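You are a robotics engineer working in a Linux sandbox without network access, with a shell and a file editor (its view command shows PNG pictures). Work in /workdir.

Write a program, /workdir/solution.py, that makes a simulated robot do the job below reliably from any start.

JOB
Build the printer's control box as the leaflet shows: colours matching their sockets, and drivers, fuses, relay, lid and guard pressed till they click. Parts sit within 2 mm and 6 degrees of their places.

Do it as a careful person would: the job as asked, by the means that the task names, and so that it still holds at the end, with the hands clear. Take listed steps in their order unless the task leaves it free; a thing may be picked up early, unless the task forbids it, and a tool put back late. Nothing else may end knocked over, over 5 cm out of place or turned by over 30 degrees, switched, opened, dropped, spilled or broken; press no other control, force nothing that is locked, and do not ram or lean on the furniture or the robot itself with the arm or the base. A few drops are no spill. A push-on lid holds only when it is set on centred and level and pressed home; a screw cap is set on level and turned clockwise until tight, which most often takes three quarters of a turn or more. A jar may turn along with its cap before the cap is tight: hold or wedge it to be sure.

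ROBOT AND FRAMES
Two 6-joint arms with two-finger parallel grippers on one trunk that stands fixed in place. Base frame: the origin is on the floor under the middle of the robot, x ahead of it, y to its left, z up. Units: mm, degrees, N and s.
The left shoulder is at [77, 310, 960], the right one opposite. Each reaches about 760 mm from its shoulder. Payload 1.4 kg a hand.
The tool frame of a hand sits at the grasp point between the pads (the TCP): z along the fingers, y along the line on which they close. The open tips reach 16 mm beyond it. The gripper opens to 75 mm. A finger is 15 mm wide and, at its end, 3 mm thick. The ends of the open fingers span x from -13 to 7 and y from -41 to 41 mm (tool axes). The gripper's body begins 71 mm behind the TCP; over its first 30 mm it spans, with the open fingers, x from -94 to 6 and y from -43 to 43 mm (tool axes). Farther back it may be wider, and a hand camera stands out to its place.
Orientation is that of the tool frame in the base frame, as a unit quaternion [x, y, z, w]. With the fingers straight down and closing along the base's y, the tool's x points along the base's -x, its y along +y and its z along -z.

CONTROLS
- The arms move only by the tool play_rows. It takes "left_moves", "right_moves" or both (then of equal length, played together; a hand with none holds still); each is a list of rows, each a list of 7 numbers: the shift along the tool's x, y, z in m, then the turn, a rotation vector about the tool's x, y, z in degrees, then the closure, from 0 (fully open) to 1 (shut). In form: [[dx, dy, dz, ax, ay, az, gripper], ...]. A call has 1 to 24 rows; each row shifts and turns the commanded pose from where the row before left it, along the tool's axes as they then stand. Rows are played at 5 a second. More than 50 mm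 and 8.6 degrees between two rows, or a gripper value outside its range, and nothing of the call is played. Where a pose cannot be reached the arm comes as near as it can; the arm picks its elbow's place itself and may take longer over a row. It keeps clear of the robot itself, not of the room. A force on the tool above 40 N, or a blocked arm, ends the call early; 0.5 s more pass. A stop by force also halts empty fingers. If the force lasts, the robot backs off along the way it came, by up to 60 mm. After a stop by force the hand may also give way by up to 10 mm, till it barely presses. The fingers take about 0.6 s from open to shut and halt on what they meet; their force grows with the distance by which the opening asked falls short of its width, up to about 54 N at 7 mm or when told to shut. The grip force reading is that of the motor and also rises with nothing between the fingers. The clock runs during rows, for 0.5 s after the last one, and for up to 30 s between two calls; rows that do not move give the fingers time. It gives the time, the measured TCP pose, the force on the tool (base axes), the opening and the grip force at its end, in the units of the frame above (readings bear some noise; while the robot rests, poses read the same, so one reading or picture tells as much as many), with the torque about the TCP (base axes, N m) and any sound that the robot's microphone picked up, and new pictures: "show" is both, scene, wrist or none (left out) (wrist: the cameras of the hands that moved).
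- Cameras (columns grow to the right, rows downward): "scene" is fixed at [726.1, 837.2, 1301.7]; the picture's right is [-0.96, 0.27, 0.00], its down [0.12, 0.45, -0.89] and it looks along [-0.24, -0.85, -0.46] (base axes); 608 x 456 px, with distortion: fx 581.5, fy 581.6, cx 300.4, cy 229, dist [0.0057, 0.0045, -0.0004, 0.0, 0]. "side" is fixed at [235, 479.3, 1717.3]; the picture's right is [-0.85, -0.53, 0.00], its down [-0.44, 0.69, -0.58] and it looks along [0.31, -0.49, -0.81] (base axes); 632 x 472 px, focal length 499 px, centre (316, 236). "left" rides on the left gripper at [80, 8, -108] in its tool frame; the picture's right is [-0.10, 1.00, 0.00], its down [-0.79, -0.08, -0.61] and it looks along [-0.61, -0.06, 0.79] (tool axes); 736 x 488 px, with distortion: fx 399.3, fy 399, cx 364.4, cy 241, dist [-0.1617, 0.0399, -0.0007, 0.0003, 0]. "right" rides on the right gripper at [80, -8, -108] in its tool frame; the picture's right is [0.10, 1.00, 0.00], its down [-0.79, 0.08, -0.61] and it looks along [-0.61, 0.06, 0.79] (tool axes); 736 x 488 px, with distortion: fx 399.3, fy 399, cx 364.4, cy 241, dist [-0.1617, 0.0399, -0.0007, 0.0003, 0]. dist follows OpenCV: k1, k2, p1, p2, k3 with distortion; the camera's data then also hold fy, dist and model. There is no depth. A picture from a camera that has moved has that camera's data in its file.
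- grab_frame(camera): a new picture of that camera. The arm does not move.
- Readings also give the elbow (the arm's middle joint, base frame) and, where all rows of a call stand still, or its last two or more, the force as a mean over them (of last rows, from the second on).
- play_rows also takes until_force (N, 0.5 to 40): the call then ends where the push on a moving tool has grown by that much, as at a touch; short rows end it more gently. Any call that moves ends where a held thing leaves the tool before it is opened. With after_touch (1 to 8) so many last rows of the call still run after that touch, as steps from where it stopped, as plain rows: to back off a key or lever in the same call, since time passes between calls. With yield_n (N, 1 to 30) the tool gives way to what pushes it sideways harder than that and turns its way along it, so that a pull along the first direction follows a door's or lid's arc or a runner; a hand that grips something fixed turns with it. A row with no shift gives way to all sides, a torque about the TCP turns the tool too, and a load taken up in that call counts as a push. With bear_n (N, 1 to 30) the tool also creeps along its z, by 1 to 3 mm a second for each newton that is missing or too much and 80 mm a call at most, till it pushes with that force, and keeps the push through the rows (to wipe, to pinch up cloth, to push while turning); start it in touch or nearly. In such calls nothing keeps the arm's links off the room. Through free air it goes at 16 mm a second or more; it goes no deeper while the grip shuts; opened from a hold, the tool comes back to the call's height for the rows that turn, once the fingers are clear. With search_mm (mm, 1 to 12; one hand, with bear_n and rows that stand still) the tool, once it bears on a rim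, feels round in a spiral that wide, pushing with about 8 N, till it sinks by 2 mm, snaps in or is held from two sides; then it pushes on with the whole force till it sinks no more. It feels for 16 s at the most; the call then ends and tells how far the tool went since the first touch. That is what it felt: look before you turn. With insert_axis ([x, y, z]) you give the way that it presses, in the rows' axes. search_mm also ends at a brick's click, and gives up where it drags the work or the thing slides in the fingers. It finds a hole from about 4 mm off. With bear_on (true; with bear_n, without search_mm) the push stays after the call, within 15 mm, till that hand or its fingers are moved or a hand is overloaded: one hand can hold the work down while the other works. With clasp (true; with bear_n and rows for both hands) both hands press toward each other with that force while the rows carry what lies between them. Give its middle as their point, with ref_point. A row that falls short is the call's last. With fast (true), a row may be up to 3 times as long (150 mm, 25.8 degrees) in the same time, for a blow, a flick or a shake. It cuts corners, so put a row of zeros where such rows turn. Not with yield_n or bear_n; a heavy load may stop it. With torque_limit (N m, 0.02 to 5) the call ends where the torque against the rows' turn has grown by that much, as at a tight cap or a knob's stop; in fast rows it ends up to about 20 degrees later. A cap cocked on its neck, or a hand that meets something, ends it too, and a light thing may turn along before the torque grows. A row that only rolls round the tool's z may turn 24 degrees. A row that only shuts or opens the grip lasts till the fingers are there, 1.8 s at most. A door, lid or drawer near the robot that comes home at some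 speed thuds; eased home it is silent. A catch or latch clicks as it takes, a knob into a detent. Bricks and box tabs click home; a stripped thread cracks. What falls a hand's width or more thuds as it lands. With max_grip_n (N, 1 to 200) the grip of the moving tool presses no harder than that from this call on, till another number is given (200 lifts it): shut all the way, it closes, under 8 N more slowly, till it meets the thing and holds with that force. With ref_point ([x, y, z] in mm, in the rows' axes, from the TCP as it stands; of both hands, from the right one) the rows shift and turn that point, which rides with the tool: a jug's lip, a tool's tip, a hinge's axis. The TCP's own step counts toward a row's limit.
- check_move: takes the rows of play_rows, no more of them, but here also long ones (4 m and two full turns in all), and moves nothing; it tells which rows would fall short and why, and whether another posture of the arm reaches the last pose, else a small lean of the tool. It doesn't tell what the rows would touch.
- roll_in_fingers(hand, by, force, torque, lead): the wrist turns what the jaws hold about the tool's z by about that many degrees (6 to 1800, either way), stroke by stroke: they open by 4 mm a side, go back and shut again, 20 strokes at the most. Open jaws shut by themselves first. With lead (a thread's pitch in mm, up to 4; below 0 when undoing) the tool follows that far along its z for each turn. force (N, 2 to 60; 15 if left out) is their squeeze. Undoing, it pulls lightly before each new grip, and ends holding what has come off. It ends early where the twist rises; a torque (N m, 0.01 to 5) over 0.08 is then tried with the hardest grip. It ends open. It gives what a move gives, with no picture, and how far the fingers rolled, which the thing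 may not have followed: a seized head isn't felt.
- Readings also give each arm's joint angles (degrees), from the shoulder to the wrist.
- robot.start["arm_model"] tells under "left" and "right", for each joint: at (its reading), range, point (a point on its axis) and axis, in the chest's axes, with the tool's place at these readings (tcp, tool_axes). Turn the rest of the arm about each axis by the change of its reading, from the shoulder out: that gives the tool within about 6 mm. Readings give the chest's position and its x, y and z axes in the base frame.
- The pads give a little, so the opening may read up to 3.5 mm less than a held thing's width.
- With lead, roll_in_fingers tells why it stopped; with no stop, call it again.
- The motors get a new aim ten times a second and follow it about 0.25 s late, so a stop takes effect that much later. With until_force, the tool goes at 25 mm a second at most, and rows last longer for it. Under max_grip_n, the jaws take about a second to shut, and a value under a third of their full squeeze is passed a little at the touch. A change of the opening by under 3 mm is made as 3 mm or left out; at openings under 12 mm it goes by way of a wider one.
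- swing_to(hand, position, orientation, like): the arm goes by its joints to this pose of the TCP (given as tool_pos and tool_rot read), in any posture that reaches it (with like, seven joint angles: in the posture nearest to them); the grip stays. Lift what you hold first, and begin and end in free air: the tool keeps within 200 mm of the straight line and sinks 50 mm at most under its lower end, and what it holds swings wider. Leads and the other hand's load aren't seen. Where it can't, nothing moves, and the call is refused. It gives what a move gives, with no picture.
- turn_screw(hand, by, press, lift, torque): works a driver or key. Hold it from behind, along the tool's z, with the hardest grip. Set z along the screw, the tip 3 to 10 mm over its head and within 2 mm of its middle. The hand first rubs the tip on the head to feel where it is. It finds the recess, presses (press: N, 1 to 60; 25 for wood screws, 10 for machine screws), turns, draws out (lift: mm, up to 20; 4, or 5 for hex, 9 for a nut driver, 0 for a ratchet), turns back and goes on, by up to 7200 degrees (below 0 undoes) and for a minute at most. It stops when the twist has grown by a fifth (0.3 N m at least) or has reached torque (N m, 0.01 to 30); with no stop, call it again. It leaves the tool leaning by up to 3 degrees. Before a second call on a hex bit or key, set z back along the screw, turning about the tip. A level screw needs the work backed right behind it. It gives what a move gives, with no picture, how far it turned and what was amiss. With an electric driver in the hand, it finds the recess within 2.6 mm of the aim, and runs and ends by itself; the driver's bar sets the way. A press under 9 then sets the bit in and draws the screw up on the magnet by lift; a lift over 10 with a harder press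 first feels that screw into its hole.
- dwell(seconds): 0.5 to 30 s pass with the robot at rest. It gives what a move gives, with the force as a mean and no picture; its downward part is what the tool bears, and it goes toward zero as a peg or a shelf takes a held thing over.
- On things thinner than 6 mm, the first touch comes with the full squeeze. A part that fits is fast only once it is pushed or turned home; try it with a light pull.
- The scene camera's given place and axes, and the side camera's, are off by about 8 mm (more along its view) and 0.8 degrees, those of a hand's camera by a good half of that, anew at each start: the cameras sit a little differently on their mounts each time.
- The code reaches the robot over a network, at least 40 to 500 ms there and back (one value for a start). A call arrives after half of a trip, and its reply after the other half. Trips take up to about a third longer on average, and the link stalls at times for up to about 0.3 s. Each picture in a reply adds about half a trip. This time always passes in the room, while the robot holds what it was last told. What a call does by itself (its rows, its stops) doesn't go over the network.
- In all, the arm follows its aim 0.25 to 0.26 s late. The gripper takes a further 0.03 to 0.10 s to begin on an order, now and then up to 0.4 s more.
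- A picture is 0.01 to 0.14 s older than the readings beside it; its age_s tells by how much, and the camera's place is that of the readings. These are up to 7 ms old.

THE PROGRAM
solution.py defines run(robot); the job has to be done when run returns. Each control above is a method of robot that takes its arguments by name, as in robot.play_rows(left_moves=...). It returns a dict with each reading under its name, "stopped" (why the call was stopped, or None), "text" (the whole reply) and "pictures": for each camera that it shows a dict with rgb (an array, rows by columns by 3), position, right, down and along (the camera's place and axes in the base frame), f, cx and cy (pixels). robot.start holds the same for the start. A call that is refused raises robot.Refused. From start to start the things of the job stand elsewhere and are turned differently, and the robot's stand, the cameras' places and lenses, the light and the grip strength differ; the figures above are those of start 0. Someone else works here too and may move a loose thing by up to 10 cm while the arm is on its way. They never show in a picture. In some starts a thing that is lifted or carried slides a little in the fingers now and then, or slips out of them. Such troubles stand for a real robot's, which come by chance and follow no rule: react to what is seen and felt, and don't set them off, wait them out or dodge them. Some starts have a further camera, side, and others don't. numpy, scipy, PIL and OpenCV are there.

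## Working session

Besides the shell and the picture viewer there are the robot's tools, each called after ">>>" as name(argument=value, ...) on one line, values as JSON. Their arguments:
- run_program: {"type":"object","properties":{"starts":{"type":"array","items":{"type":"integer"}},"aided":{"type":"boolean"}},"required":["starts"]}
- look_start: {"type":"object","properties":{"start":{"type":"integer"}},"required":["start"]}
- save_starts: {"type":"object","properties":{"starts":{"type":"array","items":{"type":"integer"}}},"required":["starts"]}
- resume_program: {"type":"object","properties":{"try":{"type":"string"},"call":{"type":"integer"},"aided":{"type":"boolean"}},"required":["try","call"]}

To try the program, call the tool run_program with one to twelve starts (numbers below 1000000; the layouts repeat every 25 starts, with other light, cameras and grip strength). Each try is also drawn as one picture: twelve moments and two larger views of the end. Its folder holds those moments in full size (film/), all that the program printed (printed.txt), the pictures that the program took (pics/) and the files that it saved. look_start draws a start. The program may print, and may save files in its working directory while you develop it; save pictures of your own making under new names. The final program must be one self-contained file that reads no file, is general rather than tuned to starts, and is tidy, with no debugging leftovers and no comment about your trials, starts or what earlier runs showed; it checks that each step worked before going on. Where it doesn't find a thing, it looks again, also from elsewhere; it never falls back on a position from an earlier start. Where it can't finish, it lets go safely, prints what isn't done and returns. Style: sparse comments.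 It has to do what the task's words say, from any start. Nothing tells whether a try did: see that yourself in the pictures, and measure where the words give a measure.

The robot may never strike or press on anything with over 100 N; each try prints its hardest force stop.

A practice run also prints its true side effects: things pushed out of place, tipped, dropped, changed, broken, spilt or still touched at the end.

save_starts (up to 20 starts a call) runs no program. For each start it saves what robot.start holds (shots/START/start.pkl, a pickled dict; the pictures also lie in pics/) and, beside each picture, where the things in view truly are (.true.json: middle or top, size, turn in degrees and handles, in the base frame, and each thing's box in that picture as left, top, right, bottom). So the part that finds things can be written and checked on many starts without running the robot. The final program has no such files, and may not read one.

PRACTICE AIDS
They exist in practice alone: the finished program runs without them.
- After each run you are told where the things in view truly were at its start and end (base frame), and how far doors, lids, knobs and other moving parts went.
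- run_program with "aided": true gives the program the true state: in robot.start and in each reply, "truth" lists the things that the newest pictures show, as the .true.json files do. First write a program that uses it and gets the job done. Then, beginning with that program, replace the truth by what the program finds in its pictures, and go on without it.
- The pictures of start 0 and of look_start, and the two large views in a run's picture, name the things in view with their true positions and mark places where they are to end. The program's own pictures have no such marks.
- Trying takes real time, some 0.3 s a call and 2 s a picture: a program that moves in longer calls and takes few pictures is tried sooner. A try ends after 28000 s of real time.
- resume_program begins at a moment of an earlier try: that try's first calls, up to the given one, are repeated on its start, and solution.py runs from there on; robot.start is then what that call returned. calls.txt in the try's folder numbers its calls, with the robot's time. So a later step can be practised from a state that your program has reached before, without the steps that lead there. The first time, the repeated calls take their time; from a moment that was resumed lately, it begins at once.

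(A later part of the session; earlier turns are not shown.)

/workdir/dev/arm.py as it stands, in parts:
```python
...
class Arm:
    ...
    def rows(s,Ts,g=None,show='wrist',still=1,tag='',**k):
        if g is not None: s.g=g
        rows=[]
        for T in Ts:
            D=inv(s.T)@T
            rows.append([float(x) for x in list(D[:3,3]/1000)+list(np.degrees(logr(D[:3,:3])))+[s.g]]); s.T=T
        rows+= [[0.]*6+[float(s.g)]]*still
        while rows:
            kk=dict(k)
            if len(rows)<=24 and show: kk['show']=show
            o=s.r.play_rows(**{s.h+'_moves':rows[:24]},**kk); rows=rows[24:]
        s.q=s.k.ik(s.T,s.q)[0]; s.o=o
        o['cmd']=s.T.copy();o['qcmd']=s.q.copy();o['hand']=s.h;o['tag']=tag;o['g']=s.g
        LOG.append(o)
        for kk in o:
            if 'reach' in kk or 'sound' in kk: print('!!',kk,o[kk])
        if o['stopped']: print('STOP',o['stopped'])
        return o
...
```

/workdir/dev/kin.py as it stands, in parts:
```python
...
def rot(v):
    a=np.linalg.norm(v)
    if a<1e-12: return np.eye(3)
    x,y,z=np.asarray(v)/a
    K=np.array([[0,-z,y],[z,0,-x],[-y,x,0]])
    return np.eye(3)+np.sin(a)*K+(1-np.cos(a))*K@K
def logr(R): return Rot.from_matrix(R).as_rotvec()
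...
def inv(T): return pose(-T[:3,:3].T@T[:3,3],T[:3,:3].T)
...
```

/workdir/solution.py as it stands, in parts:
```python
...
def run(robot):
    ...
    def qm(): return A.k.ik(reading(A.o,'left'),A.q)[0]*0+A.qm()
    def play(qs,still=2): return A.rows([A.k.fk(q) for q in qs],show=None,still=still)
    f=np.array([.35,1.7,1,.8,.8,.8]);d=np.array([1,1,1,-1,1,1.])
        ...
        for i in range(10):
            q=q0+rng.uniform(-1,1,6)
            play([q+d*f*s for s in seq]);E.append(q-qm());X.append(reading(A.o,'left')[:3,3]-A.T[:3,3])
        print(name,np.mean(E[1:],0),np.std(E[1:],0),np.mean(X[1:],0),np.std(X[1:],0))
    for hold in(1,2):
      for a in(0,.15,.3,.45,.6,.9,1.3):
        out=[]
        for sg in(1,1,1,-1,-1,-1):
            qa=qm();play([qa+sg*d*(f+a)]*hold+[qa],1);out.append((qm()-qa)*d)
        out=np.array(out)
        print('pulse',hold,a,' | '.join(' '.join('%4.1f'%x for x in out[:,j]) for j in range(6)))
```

```bash
cd /workdir; python3 - <<'E'
s=open('dev/arm.py').read()
s=s.replace("""        for T in Ts:
            D=inv(s.T)@T
            rows.append([float(x) for x in list(D[:3,3]/1000)+list(np.degrees(logr(D[:3,:3])))+[s.g]]); s.T=T
""","""        for T in Ts:
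            D=inv(s.T)@T;rv=logr(D[:3,:3]);n=int(max(np.linalg.norm(D[:3,3])/48,np.degrees(np.linalg.norm(rv))/8.4))+1
            for i in range(n): rows.append([float(x) for x in list(rot(-rv*i/n)@D[:3,3]/1000/n)+list(np.degrees(rv/n))+[s.g]])
            s.T=T
""")
open('dev/arm.py','w').write(s)
s=open('solution.py').read()
s=s.replace("still=2)","still=4)").replace("0],2)","0],4)").replace("+[qa],1)","+[qa],2)")
open('solution.py','w').write(s)
E
```

```text
(no output)
```

>>> run_program(starts=[0])

```text
start 0: the program ran to its end; ended at 354 s after 173 calls; force stops 0; side effects: none; picture: runs/007_start0/film.png
truly, at the start (base frame, mm): controller case middle [602.0, -50.0, 761.0], turned -179.0 degrees; main board middle [539.0, 133.0, 765.0], turned -90.0 degrees; case fan middle [564.0, -421.0, 759.0], turned -38.0 degrees; stepper driver middle [505.0, 274.0, 765.0], turned -90.0 degrees; stepper driver middle [505.0, 232.0, 765.0], turned -90.0 degrees; stepper driver middle [570.0, 273.0, 765.0], turned -90.0 degrees; stepper driver middle [570.0, 231.0, 765.0], turned -90.0 degrees; blade fuse middle [505.0, 321.0, 764.0], turned -90.0 degrees; blade fuse middle [570.0, 321.0, 764.0], turned -90.0 degrees; relay middle [524.0, -511.0, 758.0], turned -102.0 degrees; case lid middle [529.0, -210.0, 781.0], turned -91.0 degrees; fan guard middle [560.0, -313.0, 758.0], turned -135.0 degrees; lid tray middle [524.0, -288.0, 754.0], turned -91.0 degrees; board tray middle [535.0, 211.0, 755.0], turned -90.0 degrees
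truly, at the end (base frame, mm): controller case middle [602.0, -50.0, 761.0], turned -179.0 degrees; main board middle [539.0, 133.0, 765.0], turned -90.0 degrees; case fan middle [564.0, -421.0, 759.0], turned -38.0 degrees; stepper driver middle [505.0, 274.0, 765.0], turned -90.0 degrees; stepper driver middle [505.0, 232.0, 765.0], turned -90.0 degrees; stepper driver middle [570.0, 273.0, 765.0], turned -90.0 degrees; stepper driver middle [570.0, 231.0, 765.0], turned -90.0 degrees; blade fuse middle [505.0, 321.0, 764.0], turned -90.0 degrees; blade fuse middle [570.0, 321.0, 764.0], turned -90.0 degrees; case lid middle [529.0, -210.0, 781.0], turned -91.0 degrees; fan guard middle [560.0, -313.0, 758.0], turned -135.0 degrees; board tray middle [535.0, 211.0, 755.0], turned -90.0 degrees; brass insert middle [680.0, 290.0, 772.0], slid to 0.0 (shut 0.0, open 3.0); sensor block middle [680.0, 290.0, 761.0], turned -82.0 degrees; lid tray middle [524.0, -288.0, 754.0], turned -91.0 degrees; leaflet middle [826.0, -65.0, 919.0], turned -90.0 degrees
truly, parts that move: brass insert slides from 0 (shut) to 3 (open) mm: 0 at the start, 0 to 0 on the way, 0 at the end
 -0.0 -0.1 |  0.0  0.0  0.0  0.0  0.0 -0.1 |  0.0  0.0  0.0 -0.1  0.0 -0.2
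pulse 1 0.3 -0.1  0.0  0.0 -0.1  0.0 -0.1 |  0.0  0.1  0.0  0.0  0.0  0.0 |  0.4 -0.2  0.1 -0.2  0.0  0.0 |  0.1 -0.0 -0.0 -0.2 -0.0 -0.0 | -0.1  0.1  0.0  0.0  0.0 -0.1 |  0.0  0.0  0.0 -0.1 -0.1 -0.2
pulse 1 0.45  0.0  0.0  0.0 -0.2 -0.2 -0.1 |  0.1  0.0  0.0  0.0  0.0  0.0 |  0.1  0.0  0.0 -0.3  0.0  0.1 | -0.0  0.1 -0.0 -0.2 -0.0 -0.0 |  0.0  0.0  0.0 -0.1 -0.1 -0.1 |  0.1  0.0  0.1 -0.2 -0.3 -0.2
pulse 1 0.6  0.0 -0.1  0.0 -0.2 -0.2 -0.3 |  0.2  0.0  0.1  0.0 -0.1  0.0 |  0.0 -0.9  0.1 -0.5  0.1 -0.9 |  0.1 -0.4  0.2 -0.4  0.1 -0.5 |  0.0  0.0  0.1 -0.2 -0.2 -0.2 |  0.1  0.1  0.0 -0.2 -0.3 -0.3
pulse 1 0.9  0.0  0.0  0.0 -0.2 -0.3 -0.3 |  0.2  0.2  0.1  0.0 -0.1  0.0 |  0.2  0.0  0.0 -0.8 -0.3 -0.3 |  0.2  0.2  0.2 -0.6 -0.4 -0.3 |  0.1  0.0  0.1 -0.2 -0.2 -0.2 |  0.1  0.2  0.2 -0.4 -0.4 -0.3
pulse 1 1.3  0.1  0.0  0.1 -0.6 -0.3 -0.5 |  0.3  0.5  0.2  0.1 -0.1 -0.1 |  0.2  0.0  0.4 -0.8 -0.9 -0.3 |  0.3  0.1  0.4 -0.4 -0.4 -0.2 |  0.2  0.2  0.2 -0.5 -0.3 -0.4 |  0.2  0.2  0.2 -0.6 -0.4 -0.5
pulse 2 0 -0.2 -0.1  0.0 -0.1  0.0 -0.2 | -0.1  0.1  0.3  0.0  0.0 -0.1 |  0.7  0.1  0.0  0.0 -0.1 -0.3 |  0.4  0.3  0.2 -0.0 -0.1 -0.1 |  0.0  0.0  0.0 -0.1  0.1 -0.1 |  0.0  0.0  0.0 -0.2 -0.1 -0.2
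pulse 2 0.15  0.0  0.0  0.0 -0.2 -0.3 -0.2 |  0.1  0.1  0.0  0.1 -0.1  0.0 |  0.4  0.9  0.9 -0.6 -0.5 -0.4 |  0.4  0.6  0.5 -0.2 -0.1 -0.3 |  0.1  0.0  0.0 -0.1 -0.3 -0.3 |  0.0  0.0  0.0 -0.3 -0.3 -0.3
pulse 2 0.3  0.0  0.0  0.0 -0.2  0.0 -0.2 |  0.2  0.4  0.3  0.0  0.0  0.0 |  0.4  0.2  0.2 -0.5 -0.2  0.2 |  0.2  0.1  0.2 -0.1  0.2  0.1 |  0.1  0.1  0.0 -0.3 -0.3 -0.2 |  0.1  0.1  0.1 -0.3 -0.2 -0.1
pulse 2 0.45 -0.1  0.0  0.0 -0.3 -0.3 -0.3 |  0.8  0.4  0.3  0.1 -0.1 -0.1 |  0.0  1.1  0.7 -0.5 -0.7 -0.3 |  0.2  0.6  0.6 -0.2 -0.4 -0.2 |  0.1  0.1  0.1 -0.3 -0.3 -0.3 |  0.1  0.2  0.2 -0.4 -0.4 -0.4
pulse 2 0.6  0.0  0.0  0.0 -0.3 -0.3 -0.3 |  0.5  0.7  0.4  0.1 -0.1 -0.1 |  0.6  0.5  0.4 -0.7 -0.7 -0.6 |  0.5  0.6  0.3 -0.0 -0.4 -0.2 |  0.1  0.2  0.1 -0.3 -0.3 -0.3 |  0.3  0.3  0.3 -0.4 -0.5 -0.4
pulse 2 0.9  0.3  0.3  0.3 -0.5 -0.5 -0.5 |  0.9  0.8  0.5  0.0  0.0 -0.2 |  0.3  0.2 -0.3 -0.6 -0.5 -0.9 |  0.3  0.1  0.2 -0.4 -0.2 -0.6 |  0.4  0.5  0.4 -0.6 -0.6 -0.7 |  0.5  0.4  0.4 -0.6 -0.6 -0.5
pulse 2 1.3  0.1  0.2  0.0 -0.4 -0.6 -0.4 |  1.0  0.6  0.2 -0.1 -0.2 -0.1 |  0.9  0.6  0.0 -1.0 -0.6 -0.6 |  0.8  0.5  0.2 -0.6 -0.2 -0.3 |  0.6  0.6  0.1 -0.9 -0.9 -0.9 |  0.5  0.7  0.3 -0.6 -0.8 -0.6
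```

```bash
cd /workdir; cat runs/007_start0/printed.txt
```

```text
creep 9.1 [ 0.21  0.75  0.89 -1.21  1.39  1.07] [449.4  18.6 859.6]
creep 9.9 [ 0.21  0.75  0.89 -0.71  0.89  0.67] [451.3  18.1 859.6]
creep 10.7 [ 0.21  0.75  0.89 -0.71  0.89  0.67] [451.3  18.2 859.5]
creep 11.4 [ 0.21  0.75  0.79 -0.61  0.89  0.67] [451.3  18.2 859.5]
creep 12.2 [ 0.21  0.75  0.79 -0.61  0.89  0.67] [451.2  18.2 859.4]
fast [ 0.42  1.49  0.63 -0.59  0.88  0.66] [0.06 0.21 0.66 0.45 0.12 0.16] [ 3.15 -0.64 14.63] [0.95 0.88 1.76]
mid [ 0.45  1.52  0.35 -0.41  0.93  0.79] [0.06 0.15 0.44 0.24 0.11 0.11] [ 2.83 -0.1  13.8 ] [1.22 0.65 1.69]
slow [ 0.47  1.43  0.44 -0.41  0.92  0.77] [0.05 0.15 0.21 0.17 0.12 0.15] [ 3.25 -0.04 13.46] [0.61 0.43 0.62]
mid0 [ 0.55  1.35  0.73 -0.67  1.07  0.91] [0.08 0.14 0.37 0.26 0.12 0.14] [ 3.45  0.13 14.1 ] [0.7  0.75 1.72]
big [ 0.4   0.98  0.49 -0.41  0.93  0.69] [0.09 0.18 0.33 0.27 0.11 0.09] [ 2.39 -0.38  9.98] [0.42 0.87 0.63]
dither [ 0.17 -0.35 -0.22  0.11  0.14  0.13] [0.08 0.26 0.25 0.12 0.21 0.07] [-0.24  1.73 -3.88] [0.75 0.88 2.14]
dither2 [ 0.21 -0.31  0.16 -0.06  0.24  0.19] [0.06 0.18 0.42 0.24 0.05 0.12] [ 0.47  0.98 -1.86] [1.15 1.02 2.52]
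pulse 1 0  0.0  0.0  0.0  0.0 -0.1  0.0 |  0.1 -0.1  0.1  0.0  0.0  0.0 |  0.0  0.1 -0.1 -0.1  0.1  0.0 | -0.0  0.2 -0.0 -0.0 -0.0 -0.0 |  0.0  0.0  0.0  0.0  0.0  0.0 |  0.0  0.0  0.0 -0.1  0.0 -0.1
pulse 1 0.15  0.0  0.0  0.0  0.0  0.0  0.0 |  0.0  0.0  0.0  0.0  0.0  0.0 |  0.0 -0.1  0.5 -0.1  0.0  0.0 | -0.0 -0.0  0.3 -0.1 -0.0 -0.1 |  0.0  0.0  0.0  0.0  0.0 -0.1 |  0.0  0.0  0.0 -0.1  0.0 -0.2
pulse 1 0.3 -0.1  0.0  0.0 -0.1  0.0 -0.1 |  0.0  0.1  0.0  0.0  0.0  0.0 |  0.4 -0.2  0.1 -0.2  0.0  0.0 |  0.1 -0.0 -0.0 -0.2 -0.0 -0.0 | -0.1  0.1  0.0  0.0  0.0 -0.1 |  0.0  0.0  0.0 -0.1 -0.1 -0.2
pulse 1 0.45  0.0  0.0  0.0 -0.2 -0.2 -0.1 |  0.1  0.0  0.0  0.0  0.0  0.0 |  0.1  0.0  0.0 -0.3  0.0  0.1 | -0.0  0.1 -0.0 -0.2 -0.0 -0.0 |  0.0  0.0  0.0 -0.1 -0.1 -0.1 |  0.1  0.0  0.1 -0.2 -0.3 -0.2
pulse 1 0.6  0.0 -0.1  0.0 -0.2 -0.2 -0.3 |  0.2  0.0  0.1  0.0 -0.1  0.0 |  0.0 -0.9  0.1 -0.5  0.1 -0.9 |  0.1 -0.4  0.2 -0.4  0.1 -0.5 |  0.0  0.0  0.1 -0.2 -0.2 -0.2 |  0.1  0.1  0.0 -0.2 -0.3 -0.3
pulse 1 0.9  0.0  0.0  0.0 -0.2 -0.3 -0.3 |  0.2  0.2  0.1  0.0 -0.1  0.0 |  0.2  0.0  0.0 -0.8 -0.3 -0.3 |  0.2  0.2  0.2 -0.6 -0.4 -0.3 |  0.1  0.0  0.1 -0.2 -0.2 -0.2 |  0.1  0.2  0.2 -0.4 -0.4 -0.3
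pulse 1 1.3  0.1  0.0  0.1 -0.6 -0.3 -0.5 |  0.3  0.5  0.2  0.1 -0.1 -0.1 |  0.2  0.0  0.4 -0.8 -0.9 -0.3 |  0.3  0.1  0.4 -0.4 -0.4 -0.2 |  0.2  0.2  0.2 -0.5 -0.3 -0.4 |  0.2  0.2  0.2 -0.6 -0.4 -0.5
pulse 2 0 -0.2 -0.1  0.0 -0.1  0.0 -0.2 | -0.1  0.1  0.3  0.0  0.0 -0.1 |  0.7  0.1  0.0  0.0 -0.1 -0.3 |  0.4  0.3  0.2 -0.0 -0.1 -0.1 |  0.0  0.0  0.0 -0.1  0.1 -0.1 |  0.0  0.0  0.0 -0.2 -0.1 -0.2
pulse 2 0.15  0.0  0.0  0.0 -0.2 -0.3 -0.2 |  0.1  0.1  0.0  0.1 -0.1  0.0 |  0.4  0.9  0.9 -0.6 -0.5 -0.4 |  0.4  0.6  0.5 -0.2 -0.1 -0.3 |  0.1  0.0  0.0 -0.1 -0.3 -0.3 |  0.0  0.0  0.0 -0.3 -0.3 -0.3
pulse 2 0.3  0.0  0.0  0.0 -0.2  0.0 -0.2 |  0.2  0.4  0.3  0.0  0.0  0.0 |  0.4  0.2  0.2 -0.5 -0.2  0.2 |  0.2  0.1  0.2 -0.1  0.2  0.1 |  0.1  0.1  0.0 -0.3 -0.3 -0.2 |  0.1  0.1  0.1 -0.3 -0.2 -0.1
pulse 2 0.45 -0.1  0.0  0.0 -0.3 -0.3 -0.3 |  0.8  0.4  0.3  0.1 -0.1 -0.1 |  0.0  1.1  0.7 -0.5 -0.7 -0.3 |  0.2  0.6  0.6 -0.2 -0.4 -0.2 |  0.1  0.1  0.1 -0.3 -0.3 -0.3 |  0.1  0.2  0.2 -0.4 -0.4 -0.4
pulse 2 0.6  0.0  0.0  0.0 -0.3 -0.3 -0.3 |  0.5  0.7  0.4  0.1 -0.1 -0.1 |  0.6  0.5  0.4 -0.7 -0.7 -0.6 |  0.5  0.6  0.3 -0.0 -0.4 -0.2 |  0.1  0.2  0.1 -0.3 -0.3 -0.3 |  0.3  0.3  0.3 -0.4 -0.5 -0.4
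pulse 2 0.9  0.3  0.3  0.3 -0.5 -0.5 -0.5 |  0.9  0.8  0.5  0.0  0.0 -0.2 |  0.3  0.2 -0.3 -0.6 -0.5 -0.9 |  0.3  0.1  0.2 -0.4 -0.2 -0.6 |  0.4  0.5  0.4 -0.6 -0.6 -0.7 |  0.5  0.4  0.4 -0.6 -0.6 -0.5
pulse 2 1.3  0.1  0.2  0.0 -0.4 -0.6 -0.4 |  1.0  0.6  0.2 -0.1 -0.2 -0.1 |  0.9  0.6  0.0 -1.0 -0.6 -0.6 |  0.8  0.5  0.2 -0.6 -0.2 -0.3 |  0.6  0.6  0.1 -0.9 -0.9 -0.9 |  0.5  0.7  0.3 -0.6 -0.8 -0.6
```

```bash
cd /workdir; ls; ls dev runs; cat dev/kin.py dev/arm.py
```

```text
dev
pics
runs
shots
solution.py
start0
tools_list.py
v
dev:
__pycache__
arm.py
ba.py
kin.py
parts.py
sheet.py
t1.py
t2.py
t3.py
t4.py
t5.py
t6.py
t7.py
t8.py
vis.py

runs:
003_start0
004_start6
005_start0
006_start0
007_start0
import numpy as np
from scipy.spatial.transform import Rotation as Rot
def rot(v):
    a=np.linalg.norm(v)
    if a<1e-12: return np.eye(3)
    x,y,z=np.asarray(v)/a
    K=np.array([[0,-z,y],[z,0,-x],[-y,x,0]])
    return np.eye(3)+np.sin(a)*K+(1-np.cos(a))*K@K
def logr(R): return Rot.from_matrix(R).as_rotvec()
def Rx(a): return rot([np.radians(a),0,0])
def Ry(a): return rot([0,np.radians(a),0])
def Rz(a): return rot([0,0,np.radians(a)])
def pose(p=(0,0,0),R=None):
    T=np.eye(4);T[:3,3]=p
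    if R is not None:T[:3,:3]=R
    return T
def inv(T): return pose(-T[:3,:3].T@T[:3,3],T[:3,:3].T)
DOWN=np.diag([-1.,1,-1])
USED=[0,1,3,4,5,6]
class Kin:
    def __init__(s,start,h):
        m=start['arm_model'][h]
        C=np.array(start['chest axes'],float).T;c=np.array(start['chest position'],float)
        s.q0=np.array(m['at'])[USED]; s.lim=np.array(m['range'])[USED]
        s.pt=np.array(m['point'])[USED]@C.T+c; a=np.array(m['axis'])[USED]@C.T; s.ax=a/np.linalg.norm(a,axis=1)[:,None]
        s.T0=pose(C@m['tcp']+c,Rot.from_matrix(C@np.array(m['tool_axes']).T).as_matrix())
    def fk(s,q,jac=False):
        T=np.eye(4);P=[];A=[]
        for p,a,d in zip(s.pt,s.ax,np.radians(q-s.q0)):
            P.append(T[:3,:3]@p+T[:3,3]);A.append(T[:3,:3]@a)
            R=rot(a*d);T=T@pose(p-R@p,R)
        T=T@s.T0
        if not jac:return T
        A=np.array(A)
        return T,np.vstack([np.cross(A,T[:3,3]-np.array(P)).T,A.T])*np.pi/180
    def ik(s,T,q=None):
        q=s.q0.copy() if q is None else np.array(q,float)
        W=np.array([1,1,1,200,200,200.])
        for i in range(60):
            F,J=s.fk(q,True)
            e=np.r_[T[:3,3]-F[:3,3],logr(T[:3,:3]@F[:3,:3].T)]*W
            if np.abs(e).max()<.005:break
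            J=J*W[:,None]
            d=np.linalg.solve(J.T@J+.01*np.eye(6),J.T@e)
            q=np.clip(q+d*min(1,20/np.abs(d).max()),s.lim[:,0],s.lim[:,1])
        return q,np.abs(e).max()
def reading(o,h): return pose(o[h+'_tool_pos'],Rot.from_quat(o[h+'_tool_rot']).as_matrix())
import pickle
from kin import *
np.set_printoptions(precision=2, suppress=True,linewidth=170)
LOG=[]
class Arm:
    def __init__(s,robot,h):
        s.r=robot; s.h=h; s.g=0.; s.k=Kin(robot.start,h)
        s.T=reading(robot.start,h); s.q=s.k.ik(s.T)[0]; s.o=robot.start
    def rows(s,Ts,g=None,show='wrist',still=1,tag='',**k):
        if g is not None: s.g=g
        rows=[]
        for T in Ts:
            D=inv(s.T)@T;rv=logr(D[:3,:3]);n=int(max(np.linalg.norm(D[:3,3])/48,np.degrees(np.linalg.norm(rv))/8.4))+1
            for i in range(n): rows.append([float(x) for x in list(rot(-rv*i/n)@D[:3,3]/1000/n)+list(np.degrees(rv/n))+[s.g]])
            s.T=T
        rows+= [[0.]*6+[float(s.g)]]*still
        while rows:
            kk=dict(k)
            if len(rows)<=24 and show: kk['show']=show
            o=s.r.play_rows(**{s.h+'_moves':rows[:24]},**kk); rows=rows[24:]
        s.q=s.k.ik(s.T,s.q)[0]; s.o=o
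        o['cmd']=s.T.copy();o['qcmd']=s.q.copy();o['hand']=s.h;o['tag']=tag;o['g']=s.g
        LOG.append(o)
        for kk in o:
            if 'reach' in kk or 'sound' in kk: print('!!',kk,o[kk])
        if o['stopped']: print('STOP',o['stopped'])
        return o
    def go(s,T,step=30,**k):
        q,e=s.k.ik(T,s.q)
        if e>.1 or q[2]<12: print('unreachable',T[:3,3],q); return
        rv=logr(s.T[:3,:3].T@T[:3,:3]);d=T[:3,3]-s.T[:3,3]
        n=int(max(1,np.ceil(np.linalg.norm(d)/step),np.ceil(np.degrees(np.linalg.norm(rv))/8)))
        return s.rows([s.k.fk(s.q+(q-s.q)*(i+1)/n) for i in range(n-1)]+[T],**k)
    def qm(s): return np.array(s.o[s.h+'_joint angles'])[USED]
    def goc(s,T,**k):
        kk=dict(k);kk['show']=None
        if s.go(pose([0,0,12])@T,**kk) is None: return
        M=reading(s.o,s.h)
        return s.go(pose([0,0,T[2,3]-M[2,3]])@s.T,**k)
def tool(p,yaw=0,tilt=0): return pose(p,Rz(yaw)@Ry(-tilt)@DOWN)
def save(): pickle.dump(LOG,open('log.pkl','wb'))
```

```bash
cd /workdir; cat dev/vis.py dev/parts.py dev/ba.py dev/sheet.py
```

```text
import cv2
import numpy as np
from kin import *

def xf(T,P): return np.asarray(P,float)@T[:3,:3].T+T[:3,3]
def twist(v): return pose(v[:3],rot(v[3:]))
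def untwist(T): return np.r_[T[:3,3],logr(T[:3,:3])]

class View:
    """A picture with its distortion taken out."""
    maps={}
    def __init__(s,pic):
        h,w=pic['rgb'].shape[:2]
        s.f=f=float(pic['f']); d=np.array(pic.get('dist',np.zeros(5)),float)
        pad=(64,32) if d[0]<-.05 else (0,0)
        s.c=np.array([pic['cx']+pad[0],pic['cy']+pad[1]],float); s.size=(w+2*pad[0],h+2*pad[1])
        key=(f,pic['cx'],pic['cy'],w,h,*d)
        if key not in s.maps:
            K=np.array([[f,0,pic['cx']-.5],[0,pic.get('fy',f),pic['cy']-.5],[0,0,1]]);N=np.array([[f,0,s.c[0]],[0,f,s.c[1]],[0,0,1]])
            mx,my=cv2.initUndistortRectifyMap(K,d,None,N,s.size,cv2.CV_32FC1)
            s.maps[key]=mx,my,(mx>2)&(mx<w-3)&(my>2)&(my<h-3)
        mx,my,ok=s.maps[key]
        s.ok=ok.copy()
        s.im=cv2.remap(pic['rgb'].astype(np.float32),mx,my,cv2.INTER_CUBIC,borderMode=cv2.BORDER_REPLICATE)
        s.soft=cv2.GaussianBlur(s.im,(0,0),.6)
        R=np.c_[pic['right'],pic['down'],pic['along']]
        s.given=pose(pic['position'],Rot.from_matrix(R).as_matrix())
    def px(s,P): return P[...,:2]/np.maximum(P[...,2:],1)*s.f+s.c
    def ray(s,uv):
        uv=(np.asarray(uv,float)-s.c)/s.f
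        return np.concatenate([uv,np.ones(uv.shape[:-1]+(1,))],-1)
    def at(s,uv,im=None):
        uv=uv.astype(np.float32)
        return cv2.remap(s.soft if im is None else im,uv[...,0],uv[...,1],cv2.INTER_CUBIC,borderMode=cv2.BORDER_REPLICATE)
    def free(s,uv):
        i=np.rint(uv).astype(int)
        return s.ok[np.clip(i[...,1],0,s.size[1]-1),np.clip(i[...,0],0,s.size[0]-1)]&(i>=0).all(-1)&(i<s.size).all(-1)

GREY=(115,115,110)
def rect(x,y,a,b,r=0):
    c=np.array([[1,1],[-1,1],[-1,-1],[1,-1]])
    if not r: return c*[a/2,b/2]+[x,y]
    return np.array([(c[i]*[a/2-r,b/2-r])+[x+r*np.cos(t),y+r*np.sin(t)] for i in range(4) for t in np.radians(90*i+np.array([0,45,90]))])
def disc(x,y,r,n=12):
    t=np.arange(n)*2*np.pi/n
    return np.c_[np.cos(t),np.sin(t)]*r*2/(1+np.cos(np.pi/n))+[x,y]

class Model:
    """Convex prisms (outline, z0, z1, colour[, weight]); an equal z0 and z1 makes a flat mark."""
    def __init__(s,prisms,step=1.5):
        s.prisms=prisms
        pts,tan,own,na,nb,smooth,wt=[],[],[],[],[],[],[]
        s.planes=[];s.cols=[];s.corners=[]
        for k,(poly,z0,z1,col,*w) in enumerate(prisms):
            w=w[0] if w else 1.
            flat=z1==z0
            if flat: z0,z1=z0-.01,z1+.002*(k+1)**.5
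            e=np.roll(poly,-1,0)-poly;L=np.linalg.norm(e,axis=1);e=e/L[:,None]
            n=np.c_[e[:,1],-e[:,0],0*L]
            N=np.vstack([n,[0,0,1],[0,0,-1]])
            s.planes.append((N,np.r_[(n[:,:2]*poly).sum(1),z1,-z0]));s.cols.append(col)
            s.corners.append(np.vstack([np.c_[poly,0*L+z0],np.c_[poly,0*L+z1]]))
            def line(a,b,n1,n2,sm):
                l=np.linalg.norm(b-a);m=max(1,int(round(l/step)))
                for t in (np.arange(m)+.5)/m:
                    pts.append(a+(b-a)*t);tan.append((b-a)/l);own.append(k);na.append(n1);nb.append(n2);smooth.append(sm);wt.append(w*min(1,l/m/step))
            if not w: continue
            for i in range(len(poly)):
                a,b=poly[i],poly[(i+1)%len(poly)]
                line(np.r_[a,z1],np.r_[b,z1],n[i],N[-2],False)
                if not flat:
                    line(np.r_[a,z0],np.r_[b,z0],n[i],N[-1],False)
                    if z1-z0>1.2: line(np.r_[a,z0],np.r_[a,z1],n[i],n[i-1],n[i]@n[i-1]>.5)
        s.P,s.t,s.own,s.na,s.nb,s.smooth,s.w=map(np.array,(pts,tan,own,na,nb,smooth,wt))
        s.cols=np.array(s.cols+[GREY],float)
        s.mid=np.array([c.mean(0) for c in s.corners]);s.rad=np.array([np.linalg.norm(c-c.mean(0),axis=1).max() for c in s.corners])
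        s.hull=np.vstack(s.corners);s.centre=(s.hull.min(0)+s.hull.max(0))/2
    def cast(s,o,D):
        """First hits of unit rays from o: range, prism and face normal."""
        t=np.full(len(D),1e9);who=np.full(len(D),-1);nrm=np.zeros((len(D),3))
        m=s.mid-o
        near=(D@m.T)**2>(m*m).sum(1)-s.rad**2
        for k,(N,d) in enumerate(s.planes):
            i=np.flatnonzero(near[:,k])
            if not len(i): continue
            den=D[i]@N.T;den[den==0]=1e-12
            tt=(d-N@o)/den
            tin=np.where(den<0,tt,-1e9);f=tin.argmax(1);t0=tin[np.arange(len(i)),f]
            hit=(t0<np.where(den>0,tt,1e9).min(1))&(t0<t[i])&(t0>0)
            j=i[hit];t[j]=t0[hit];who[j]=k;nrm[j]=N[f[hit]]
        return t,who,nrm
    def edges(s,view,T,others=()):
        """The edge points that show with the model at T in the camera's frame."""
        o=inv(T)[:3,3];V=s.P-o;dist=np.linalg.norm(V,axis=1)
        fa,fb=(V*s.na).sum(1)<0,(V*s.nb).sum(1)<0
        C=xf(T,s.P)
        i=np.flatnonzero(np.where(s.smooth,fa!=fb,fa|fb)&(C[:,2]>20)&view.free(view.px(C)))
        V,dist=V[i],dist[i]
        side=np.cross(V,s.t[i]);fore=np.linalg.norm(side,axis=1)/dist;side/=(fore*dist+1e-9)[:,None]
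        D=np.vstack([V+side*.2,V-side*.2]);D/=np.linalg.norm(D,axis=1)[:,None]
        t,who,nrm=s.cast(o,D);col=s.cols[who]
        for m,To in others:
            A=inv(To)@T
            t2,w2,n2=m.cast(xf(A,o),D@A[:3,:3].T);b=t2<t
            t[b]=t2[b];who[b]=-2;col[b]=m.cols[w2[b]]
        n=len(i);t=t.reshape(2,n)-dist;who=who.reshape(2,n);col=col.reshape(2,n,3);nrm=nrm.reshape(2,n,3)
        mine=(who==s.own[i])
        same=(col[0]==col[1]).all(1)&(who>=0).all(0)
        ok=(mine&(np.abs(t)<2.5)).any(0)&~(~mine&(t<-1)).any(0)&(fore>.3)
        ok&=~(same&((nrm[0]*nrm[1]).sum(1)>.9)&(np.abs(t[0]-t[1])<2.5))
        i=i[ok];uv=view.px(C[i]);d=view.px(xf(T,s.P[i]+side[ok]*.1))-uv;a=view.px(xf(T,s.P[i]+s.t[i]*.1))-uv
        nn=np.c_[-a[:,1],a[:,0]];nn*=(np.sign((nn*d).sum(1))/np.linalg.norm(nn,axis=1))[:,None]
        return dict(i=i,P=s.P[i],uv=uv,n=nn,step=(col[0]-col[1])[ok],w=(s.w[i]*fore[ok])*np.where(same[ok],.5,1),known=(who[:,ok]!=-1).all(0))

def response(g,E):
    """How well colour gradients g (points, samples, 3) suit the points' colour steps."""
    step=E['step'];lum=step.mean(1);chroma=step-lum[:,None];cn=np.linalg.norm(chroma,axis=1)
    gl=g.mean(2);mag=np.linalg.norm(g,axis=2)
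    along=np.einsum('nsc,nc->ns',g,chroma/(cn[:,None]+1e-6))
    coloured=(cn>35)[:,None];bright=((np.abs(lum)>45)&E['known'])[:,None]
    r=np.where(coloured,np.minimum(mag,np.maximum(along,0)*2.5),np.where(bright,np.maximum(gl*np.sign(lum)[:,None],0)*1.7,mag))
    return r

def find_edges(view,E,reach):
    h=.5;s=np.arange(-reach-1.5,reach+1.6,h)
    prof=view.at(E['uv'][:,None]+E['n'][:,None]*s[None,:,None])
    r=response(prof[:,2:]-prof[:,:-2],E);s=s[1:-1]
    m=r[:,1:-1];peak=(m>=r[:,:-2])&(m>r[:,2:])
    q=np.where(peak,m/(m+15)*np.exp(-.5*(s[1:-1]/(.7*reach))**2),0)
    j=q.argmax(1);k=np.arange(len(j));a,b,c=r[k,j],r[k,j+1],r[k,j+2]
    off=s[j+1]+h*np.clip(.5*(a-c)/np.minimum(a-2*b+c,-1e-6),-.5,.5)
    return off,np.where(q[k,j]>0,b*b/(b*b+64),0)

def jac(view,T,P,n,c):
    """Edge shift in px for a twist of the model about c, in the model's axes."""
    C=xf(T,P)
    g=(np.c_[n,-(n*C[:,:2]).sum(1)/C[:,2]]*(view.f/C[:,2:]))@T[:3,:3]
    return np.c_[g,np.cross(P-c,g)]

def fit(view,model,T,prior,others=(),reach=(5,3,2,1.5),T0=None):
    """Refine pose T; prior is the information of the twist about T0. Gives pose, information and score."""
    T0=T if T0 is None else T0
    H=np.zeros((6,6));score=0
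    for r in reach:
        E=model.edges(view,T,others)
        if len(E['i'])<12: return T,np.zeros((6,6)),0.,None
        off,w=find_edges(view,E,r);goal=E['uv']+E['n']*off[:,None]
        for it in range(4):
            res=((goal-view.px(xf(T,E['P'])))*E['n']).sum(1)
            sg=r*(.6,.4,.3,.3)[it]
            ww=E['w']*w/(1+(res/sg)**2)**2
            J=jac(view,T,E['P'],E['n'],np.zeros(3))
            H=(J*ww[:,None]).T@J/1.
            T=T@twist(np.linalg.solve(H+prior,J.T@(ww*res)-prior@untwist(inv(T0)@T)))
        res=((goal-view.px(xf(T,E['P'])))*E['n']).sum(1)
        score=(E['w']*w*np.exp(-.5*(res/.6)**2)).sum()/E['w'].sum()
    E.update(res=res,ww=ww,goal=goal)
    return T,H,score,E

def sweep(view,model,T,span,others=(),most=250,scale=1):
    """Best sideways shift of the model within span px: score and pose."""
    E=model.edges(view,T,others)
    if len(E['i'])<12: return 0.,T
    pick=np.linspace(0,len(E['i'])-1,min(most,len(E['i']))).astype(int);E={k:v[pick] for k,v in E.items()}
    key=('grad',scale)
    if key not in view.__dict__.setdefault('cache',{}):
        im=cv2.GaussianBlur(view.im,(0,0),.9*scale)
        m=view.ok[...,None]*np.float32(scale*.5)
        view.cache[key]=[np.pad(cv2.Sobel(im,-1,*a,ksize=1)*m,((150,150),(150,150),(0,0))) for a in((1,0),(0,1))]
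    gx,gy=view.cache[key]
    st=max(1,int(scale));o=np.arange(-(span//st),span//st+1)*st
    uv=np.rint(E['uv']).astype(int)+150
    X=uv[:,0,None,None]+o[None,None,:];Y=uv[:,1,None,None]+o[None,:,None]
    a,b=gx[Y,X].reshape(len(uv),-1,3),gy[Y,X].reshape(len(uv),-1,3)
    n=E['n'].astype(np.float32)[:,:,None,None]
    r=response(a*n[:,0]+b*n[:,1],E);across=np.linalg.norm(b*n[:,0]-a*n[:,1],axis=2)
    r=np.maximum(r-across,0)
    S=E['w']@(r/(r+6))/E['w'].sum()
    j=S.argmax();shift=np.array([o[j%len(o)],o[j//len(o)]],float)
    c=xf(T,E['P'].mean(0));a,b=c/np.linalg.norm(c),view.ray(view.px(c)+shift);b/=np.linalg.norm(b)
    return S[j],pose(R=rot(np.cross(a,b)))@T

def draw(view,items,scale=3,box=None,margin=15):
    im=view.im[...,::-1].clip(0,255).astype(np.uint8)
    Es=[m.edges(view,T,[o for o in items if o[1] is not T]) for m,T in items]
    if box is None:
        uv=np.vstack([E['uv'] for E in Es]+[np.zeros((0,2))])
        if not len(uv): uv=np.array([[0,0],view.size])
        box=np.r_[np.maximum(uv.min(0)-margin,0),uv.max(0)+margin].astype(int)
    im=cv2.resize(im[box[1]:box[3],box[0]:box[2]],None,fx=scale,fy=scale,interpolation=cv2.INTER_CUBIC)
    for E,c in zip(Es,[(0,255,255),(255,0,255),(255,255,0),(255,255,255)]*5):
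        for p in (E['uv']-box[:2]+.5)*scale-.5: cv2.circle(im,tuple(np.rint(p*16).astype(int)),10,c,-1,cv2.LINE_AA,4)
    return np.ascontiguousarray(im[::-1,::-1])
def ortho(view,T,x0,x1,y0,y1,z,k=8):
    X,Y=np.meshgrid(np.arange(x0,x1,1/k),np.arange(y1,y0,-1/k))
    uv=view.px(xf(T,np.dstack([X,Y,0*X+z])))
    return view.at(uv,view.im),view.free(uv)
def info(mm,deg): return np.diag(1/np.r_[np.ones(3)*mm,np.ones(3)*np.radians(deg)]**2)
def locate(view,model,T,prior,span=20,others=(),scales=(1,),turns=(0,),coarse=1):
    best=[]
    for k in scales:
        for a in turns:
            T1=T@pose(model.centre,Rz(a))@pose(-model.centre);T1[:3,3]+=xf(T,model.centre)*(k-1)
            best.append(sweep(view,model,T1,span,others,scale=coarse))
    best.sort(key=lambda b:-b[0])
    return max((fit(view,model,T1,prior,others,reach=(5*coarse,4,3,2,1.5)) for s,T1 in best[:3]),key=lambda r:r[2])
from vis import *
GREEN=(20,85,35);RED=(190,40,40);BLACK=(25,25,25);YELLOW=(215,185,50);BLUE=(30,75,185);GOLD=(200,170,100);DARK=(5,5,5);STEEL=(170,165,160)
ORANGE=(225,100,30);WHITE=(185,180,170)
HOLES=((-49.6,-35.7),(49.6,-35.7),(-49.6,35.7),(49.6,4))
def strip(x,y,l,c): return [(rect(x,y,4.65,l),1.6,9.1,c),(rect(x,y,1.55,l-3),9.1,9.1,DARK)]
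def board():
    p=[(rect(0,0,109.8,81.8,2),0,1.6,GREEN)]
    for x,y in HOLES: p+=[(disc(x,y,3.95),1.6,1.6,GOLD),(disc(x,y,2.3),1.6,1.6,DARK)]
    for x in(-36,-12,12,36): p+=strip(x-6.35,21,22,RED)+strip(x+6.35,21,22,BLACK)
    p+=strip(-38,-20,18.5,RED)+strip(-20,-20,18.5,YELLOW)+strip(27,-20,16.5,BLUE)+strip(37,-20,16.5,BLUE)
    p+=[(rect(2,-9,20,13),1.6,21.6,DARK),(rect(2,-28,12,12),1.6,2.9,BLACK),(rect(50.8,-20,6.7,12),1.6,6.4,STEEL)]
    return p+[(disc(-50,y,2.9),1.6,8.6,STEEL,.3) for y in(6,-4)]
def case():
    p=[(rect(0,0,124,96),0,3,BLUE)]
    for s in(1,-1): p+=[(rect(0,s*46.5,124,3),3,22,BLUE),(rect(s*60.5,0,3,90),3,22,BLUE)]
    for x,y in HOLES: p+=[(disc(x,y,3.8),3,11,BLUE),(disc(x,y,1.8,8),11,16.4,BLUE)]
    return p
def lid():
    p=[(rect(0,0,124,96,2),6,30,ORANGE),(rect(0,0,52,52,6),30,40,ORANGE),(disc(0,0,18,24),40,40,(120,45,10))]
    return p+[(disc(a,b,1.4,8),40,55,STEEL) for a in(16,-16) for b in(16,-16)]
BOARD=Model(board(),2);CASE=Model(case(),2);LID=Model(lid(),2)
from vis import *;from sheet import *
np.set_printoptions(precision=2,suppress=True,linewidth=170)
def ba(make,par,VT,fixed=(),iters=6,prior=info(20,5),reach=(3,2,1.5),T0s=None,sig=2.):
    keys=[k for k in par if k not in fixed];par=dict(par);VT=list(VT)
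    for it in range(iters):
        M=make(**par);dP=[]
        for k in keys:
            for e in (1e-4,-1e-4):
                M2=make(**{**par,k:par[k]+e})
                if M2.P.shape==M.P.shape: break
            dP.append((M2.P-M.P)/e if M2.P.shape==M.P.shape else 0*M.P)
        dP=np.array(dP);A=np.eye(len(keys)+1)/sig**2;b=np.zeros(len(keys)+1);sc=[];rms=[]
        for j,(v,T) in enumerate(VT):
            T,H,s,E=fit(v,M,T,prior,reach=reach,T0=T0s[j] if T0s else None);VT[j]=(v,T);sc.append(s)
            if E is None: continue
            J=jac(v,T,E['P'],E['n'],np.zeros(3));G=np.einsum('nc,knc->nk',J[:,:3],dP[:,E['i']]);w=E['ww']
            l=lambda s_:v.at((E['goal']+E['n']*s_)[:,None])[:,0].mean(1)
            a_,b_=l(1.5),l(-1.5);G=np.c_[G,-(a_-b_)/(a_+b_+10)]
            Hi=np.linalg.inv((J*w[:,None]).T@J+prior);C=(G*w[:,None]).T@J
            A+=(G*w[:,None]).T@G-C@Hi@C.T;b+=G.T@(w*E['res']);rms.append(np.sqrt((w*E['res']**2).sum()/w.sum()))
        d=np.linalg.solve(A,b)
        for k,x in zip(keys,d): par[k]+=x*1.3
    print('scores',np.array(sc),'rms',np.mean(rms),'bias px',d[-1])
    print(', '.join('%s=%.2f'%(k,par[k]) for k in par))
    return par,VT
import cv2,numpy as np,pickle,sys
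def pics(run,tag):
    L=pickle.load(open(f'/workdir/runs/{run}/log.pkl','rb'))
    return [o for o in L if o.get('tag')==tag and o.get('pictures')]
def up(o,h=None): return np.ascontiguousarray(o['pictures'][h or o['hand']]['rgb'][::-1,::-1,::-1])
def sheet(ims,cols,fn,scale=1,label=True):
    ims=[cv2.resize(im,None,fx=scale,fy=scale,interpolation=cv2.INTER_CUBIC if scale>1 else cv2.INTER_AREA) if scale!=1 else im.copy() for im in ims]
    H=max(i.shape[0] for i in ims);W=max(i.shape[1] for i in ims)
    out=np.zeros((H*((len(ims)+cols-1)//cols),W*cols,3),np.uint8)
    for i,im in enumerate(ims):
        if label: cv2.putText(im,str(i),(4,18),0,.6,(0,255,255),2)
        out[i//cols*H:i//cols*H+im.shape[0],i%cols*W:i%cols*W+im.shape[1]]=im
    cv2.imwrite(fn,out)
def proj(c,P):
    P=np.atleast_2d(P)-c['position'];x=P@c['right'];y=P@c['down'];z=P@c['along']
    x,y=x/z,y/z;d=c.get('dist',np.zeros(5));r=x*x+y*y;k=1+d[0]*r+d[1]*r*r
    return np.c_[c['cx']+c['f']*(x*k+2*d[2]*x*y+d[3]*(r+2*x*x)),c['cy']+c.get('fy',c['f'])*(y*k+d[2]*(r+2*y*y)+2*d[3]*x*y)]
def crop(o,P,w,h):
    c=o['pictures'][o['hand']];u,v=proj(c,P)[0];im=up(o);u=im.shape[1]-1-u;v=im.shape[0]-1-v
    return cv2.getRectSubPix(im,(w,h),(float(round(u))+.5*(1-w%2),float(round(v))+.5*(1-h%2)))
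def grid(im,x0,x1,y0,y1,k,step=10):
    im=np.ascontiguousarray(im.clip(0,255).astype(np.uint8)[...,::-1])
    ov=im.copy()
    for x in np.arange(np.ceil(x0/step)*step,x1,step):
        u=int(round((x-x0)*k));cv2.line(ov,(u,0),(u,im.shape[0]),(255,255,0),1);cv2.putText(im,'%g'%x,(u+2,12),0,.45,(0,255,255),1)
    for y in np.arange(np.ceil(y0/step)*step,y1,step):
        u=int(round((y1-y)*k));cv2.line(ov,(0,u),(im.shape[1],u),(255,255,0),1);cv2.putText(im,'%g'%y,(2,u-2),0,.45,(0,255,255),1)
    return cv2.addWeighted(im,.75,ov,.25,0)
def mosaic(VT,box,z,k):
    from vis import ortho
    S=[]
    for v,T in VT:
        im,ok=ortho(v,T,*box,z,k);im[~ok]=np.nan;S.append(im)
    import warnings
    with warnings.catch_warnings():
        warnings.simplefilter('ignore');return np.nan_to_num(np.nanmedian(S,0))
```

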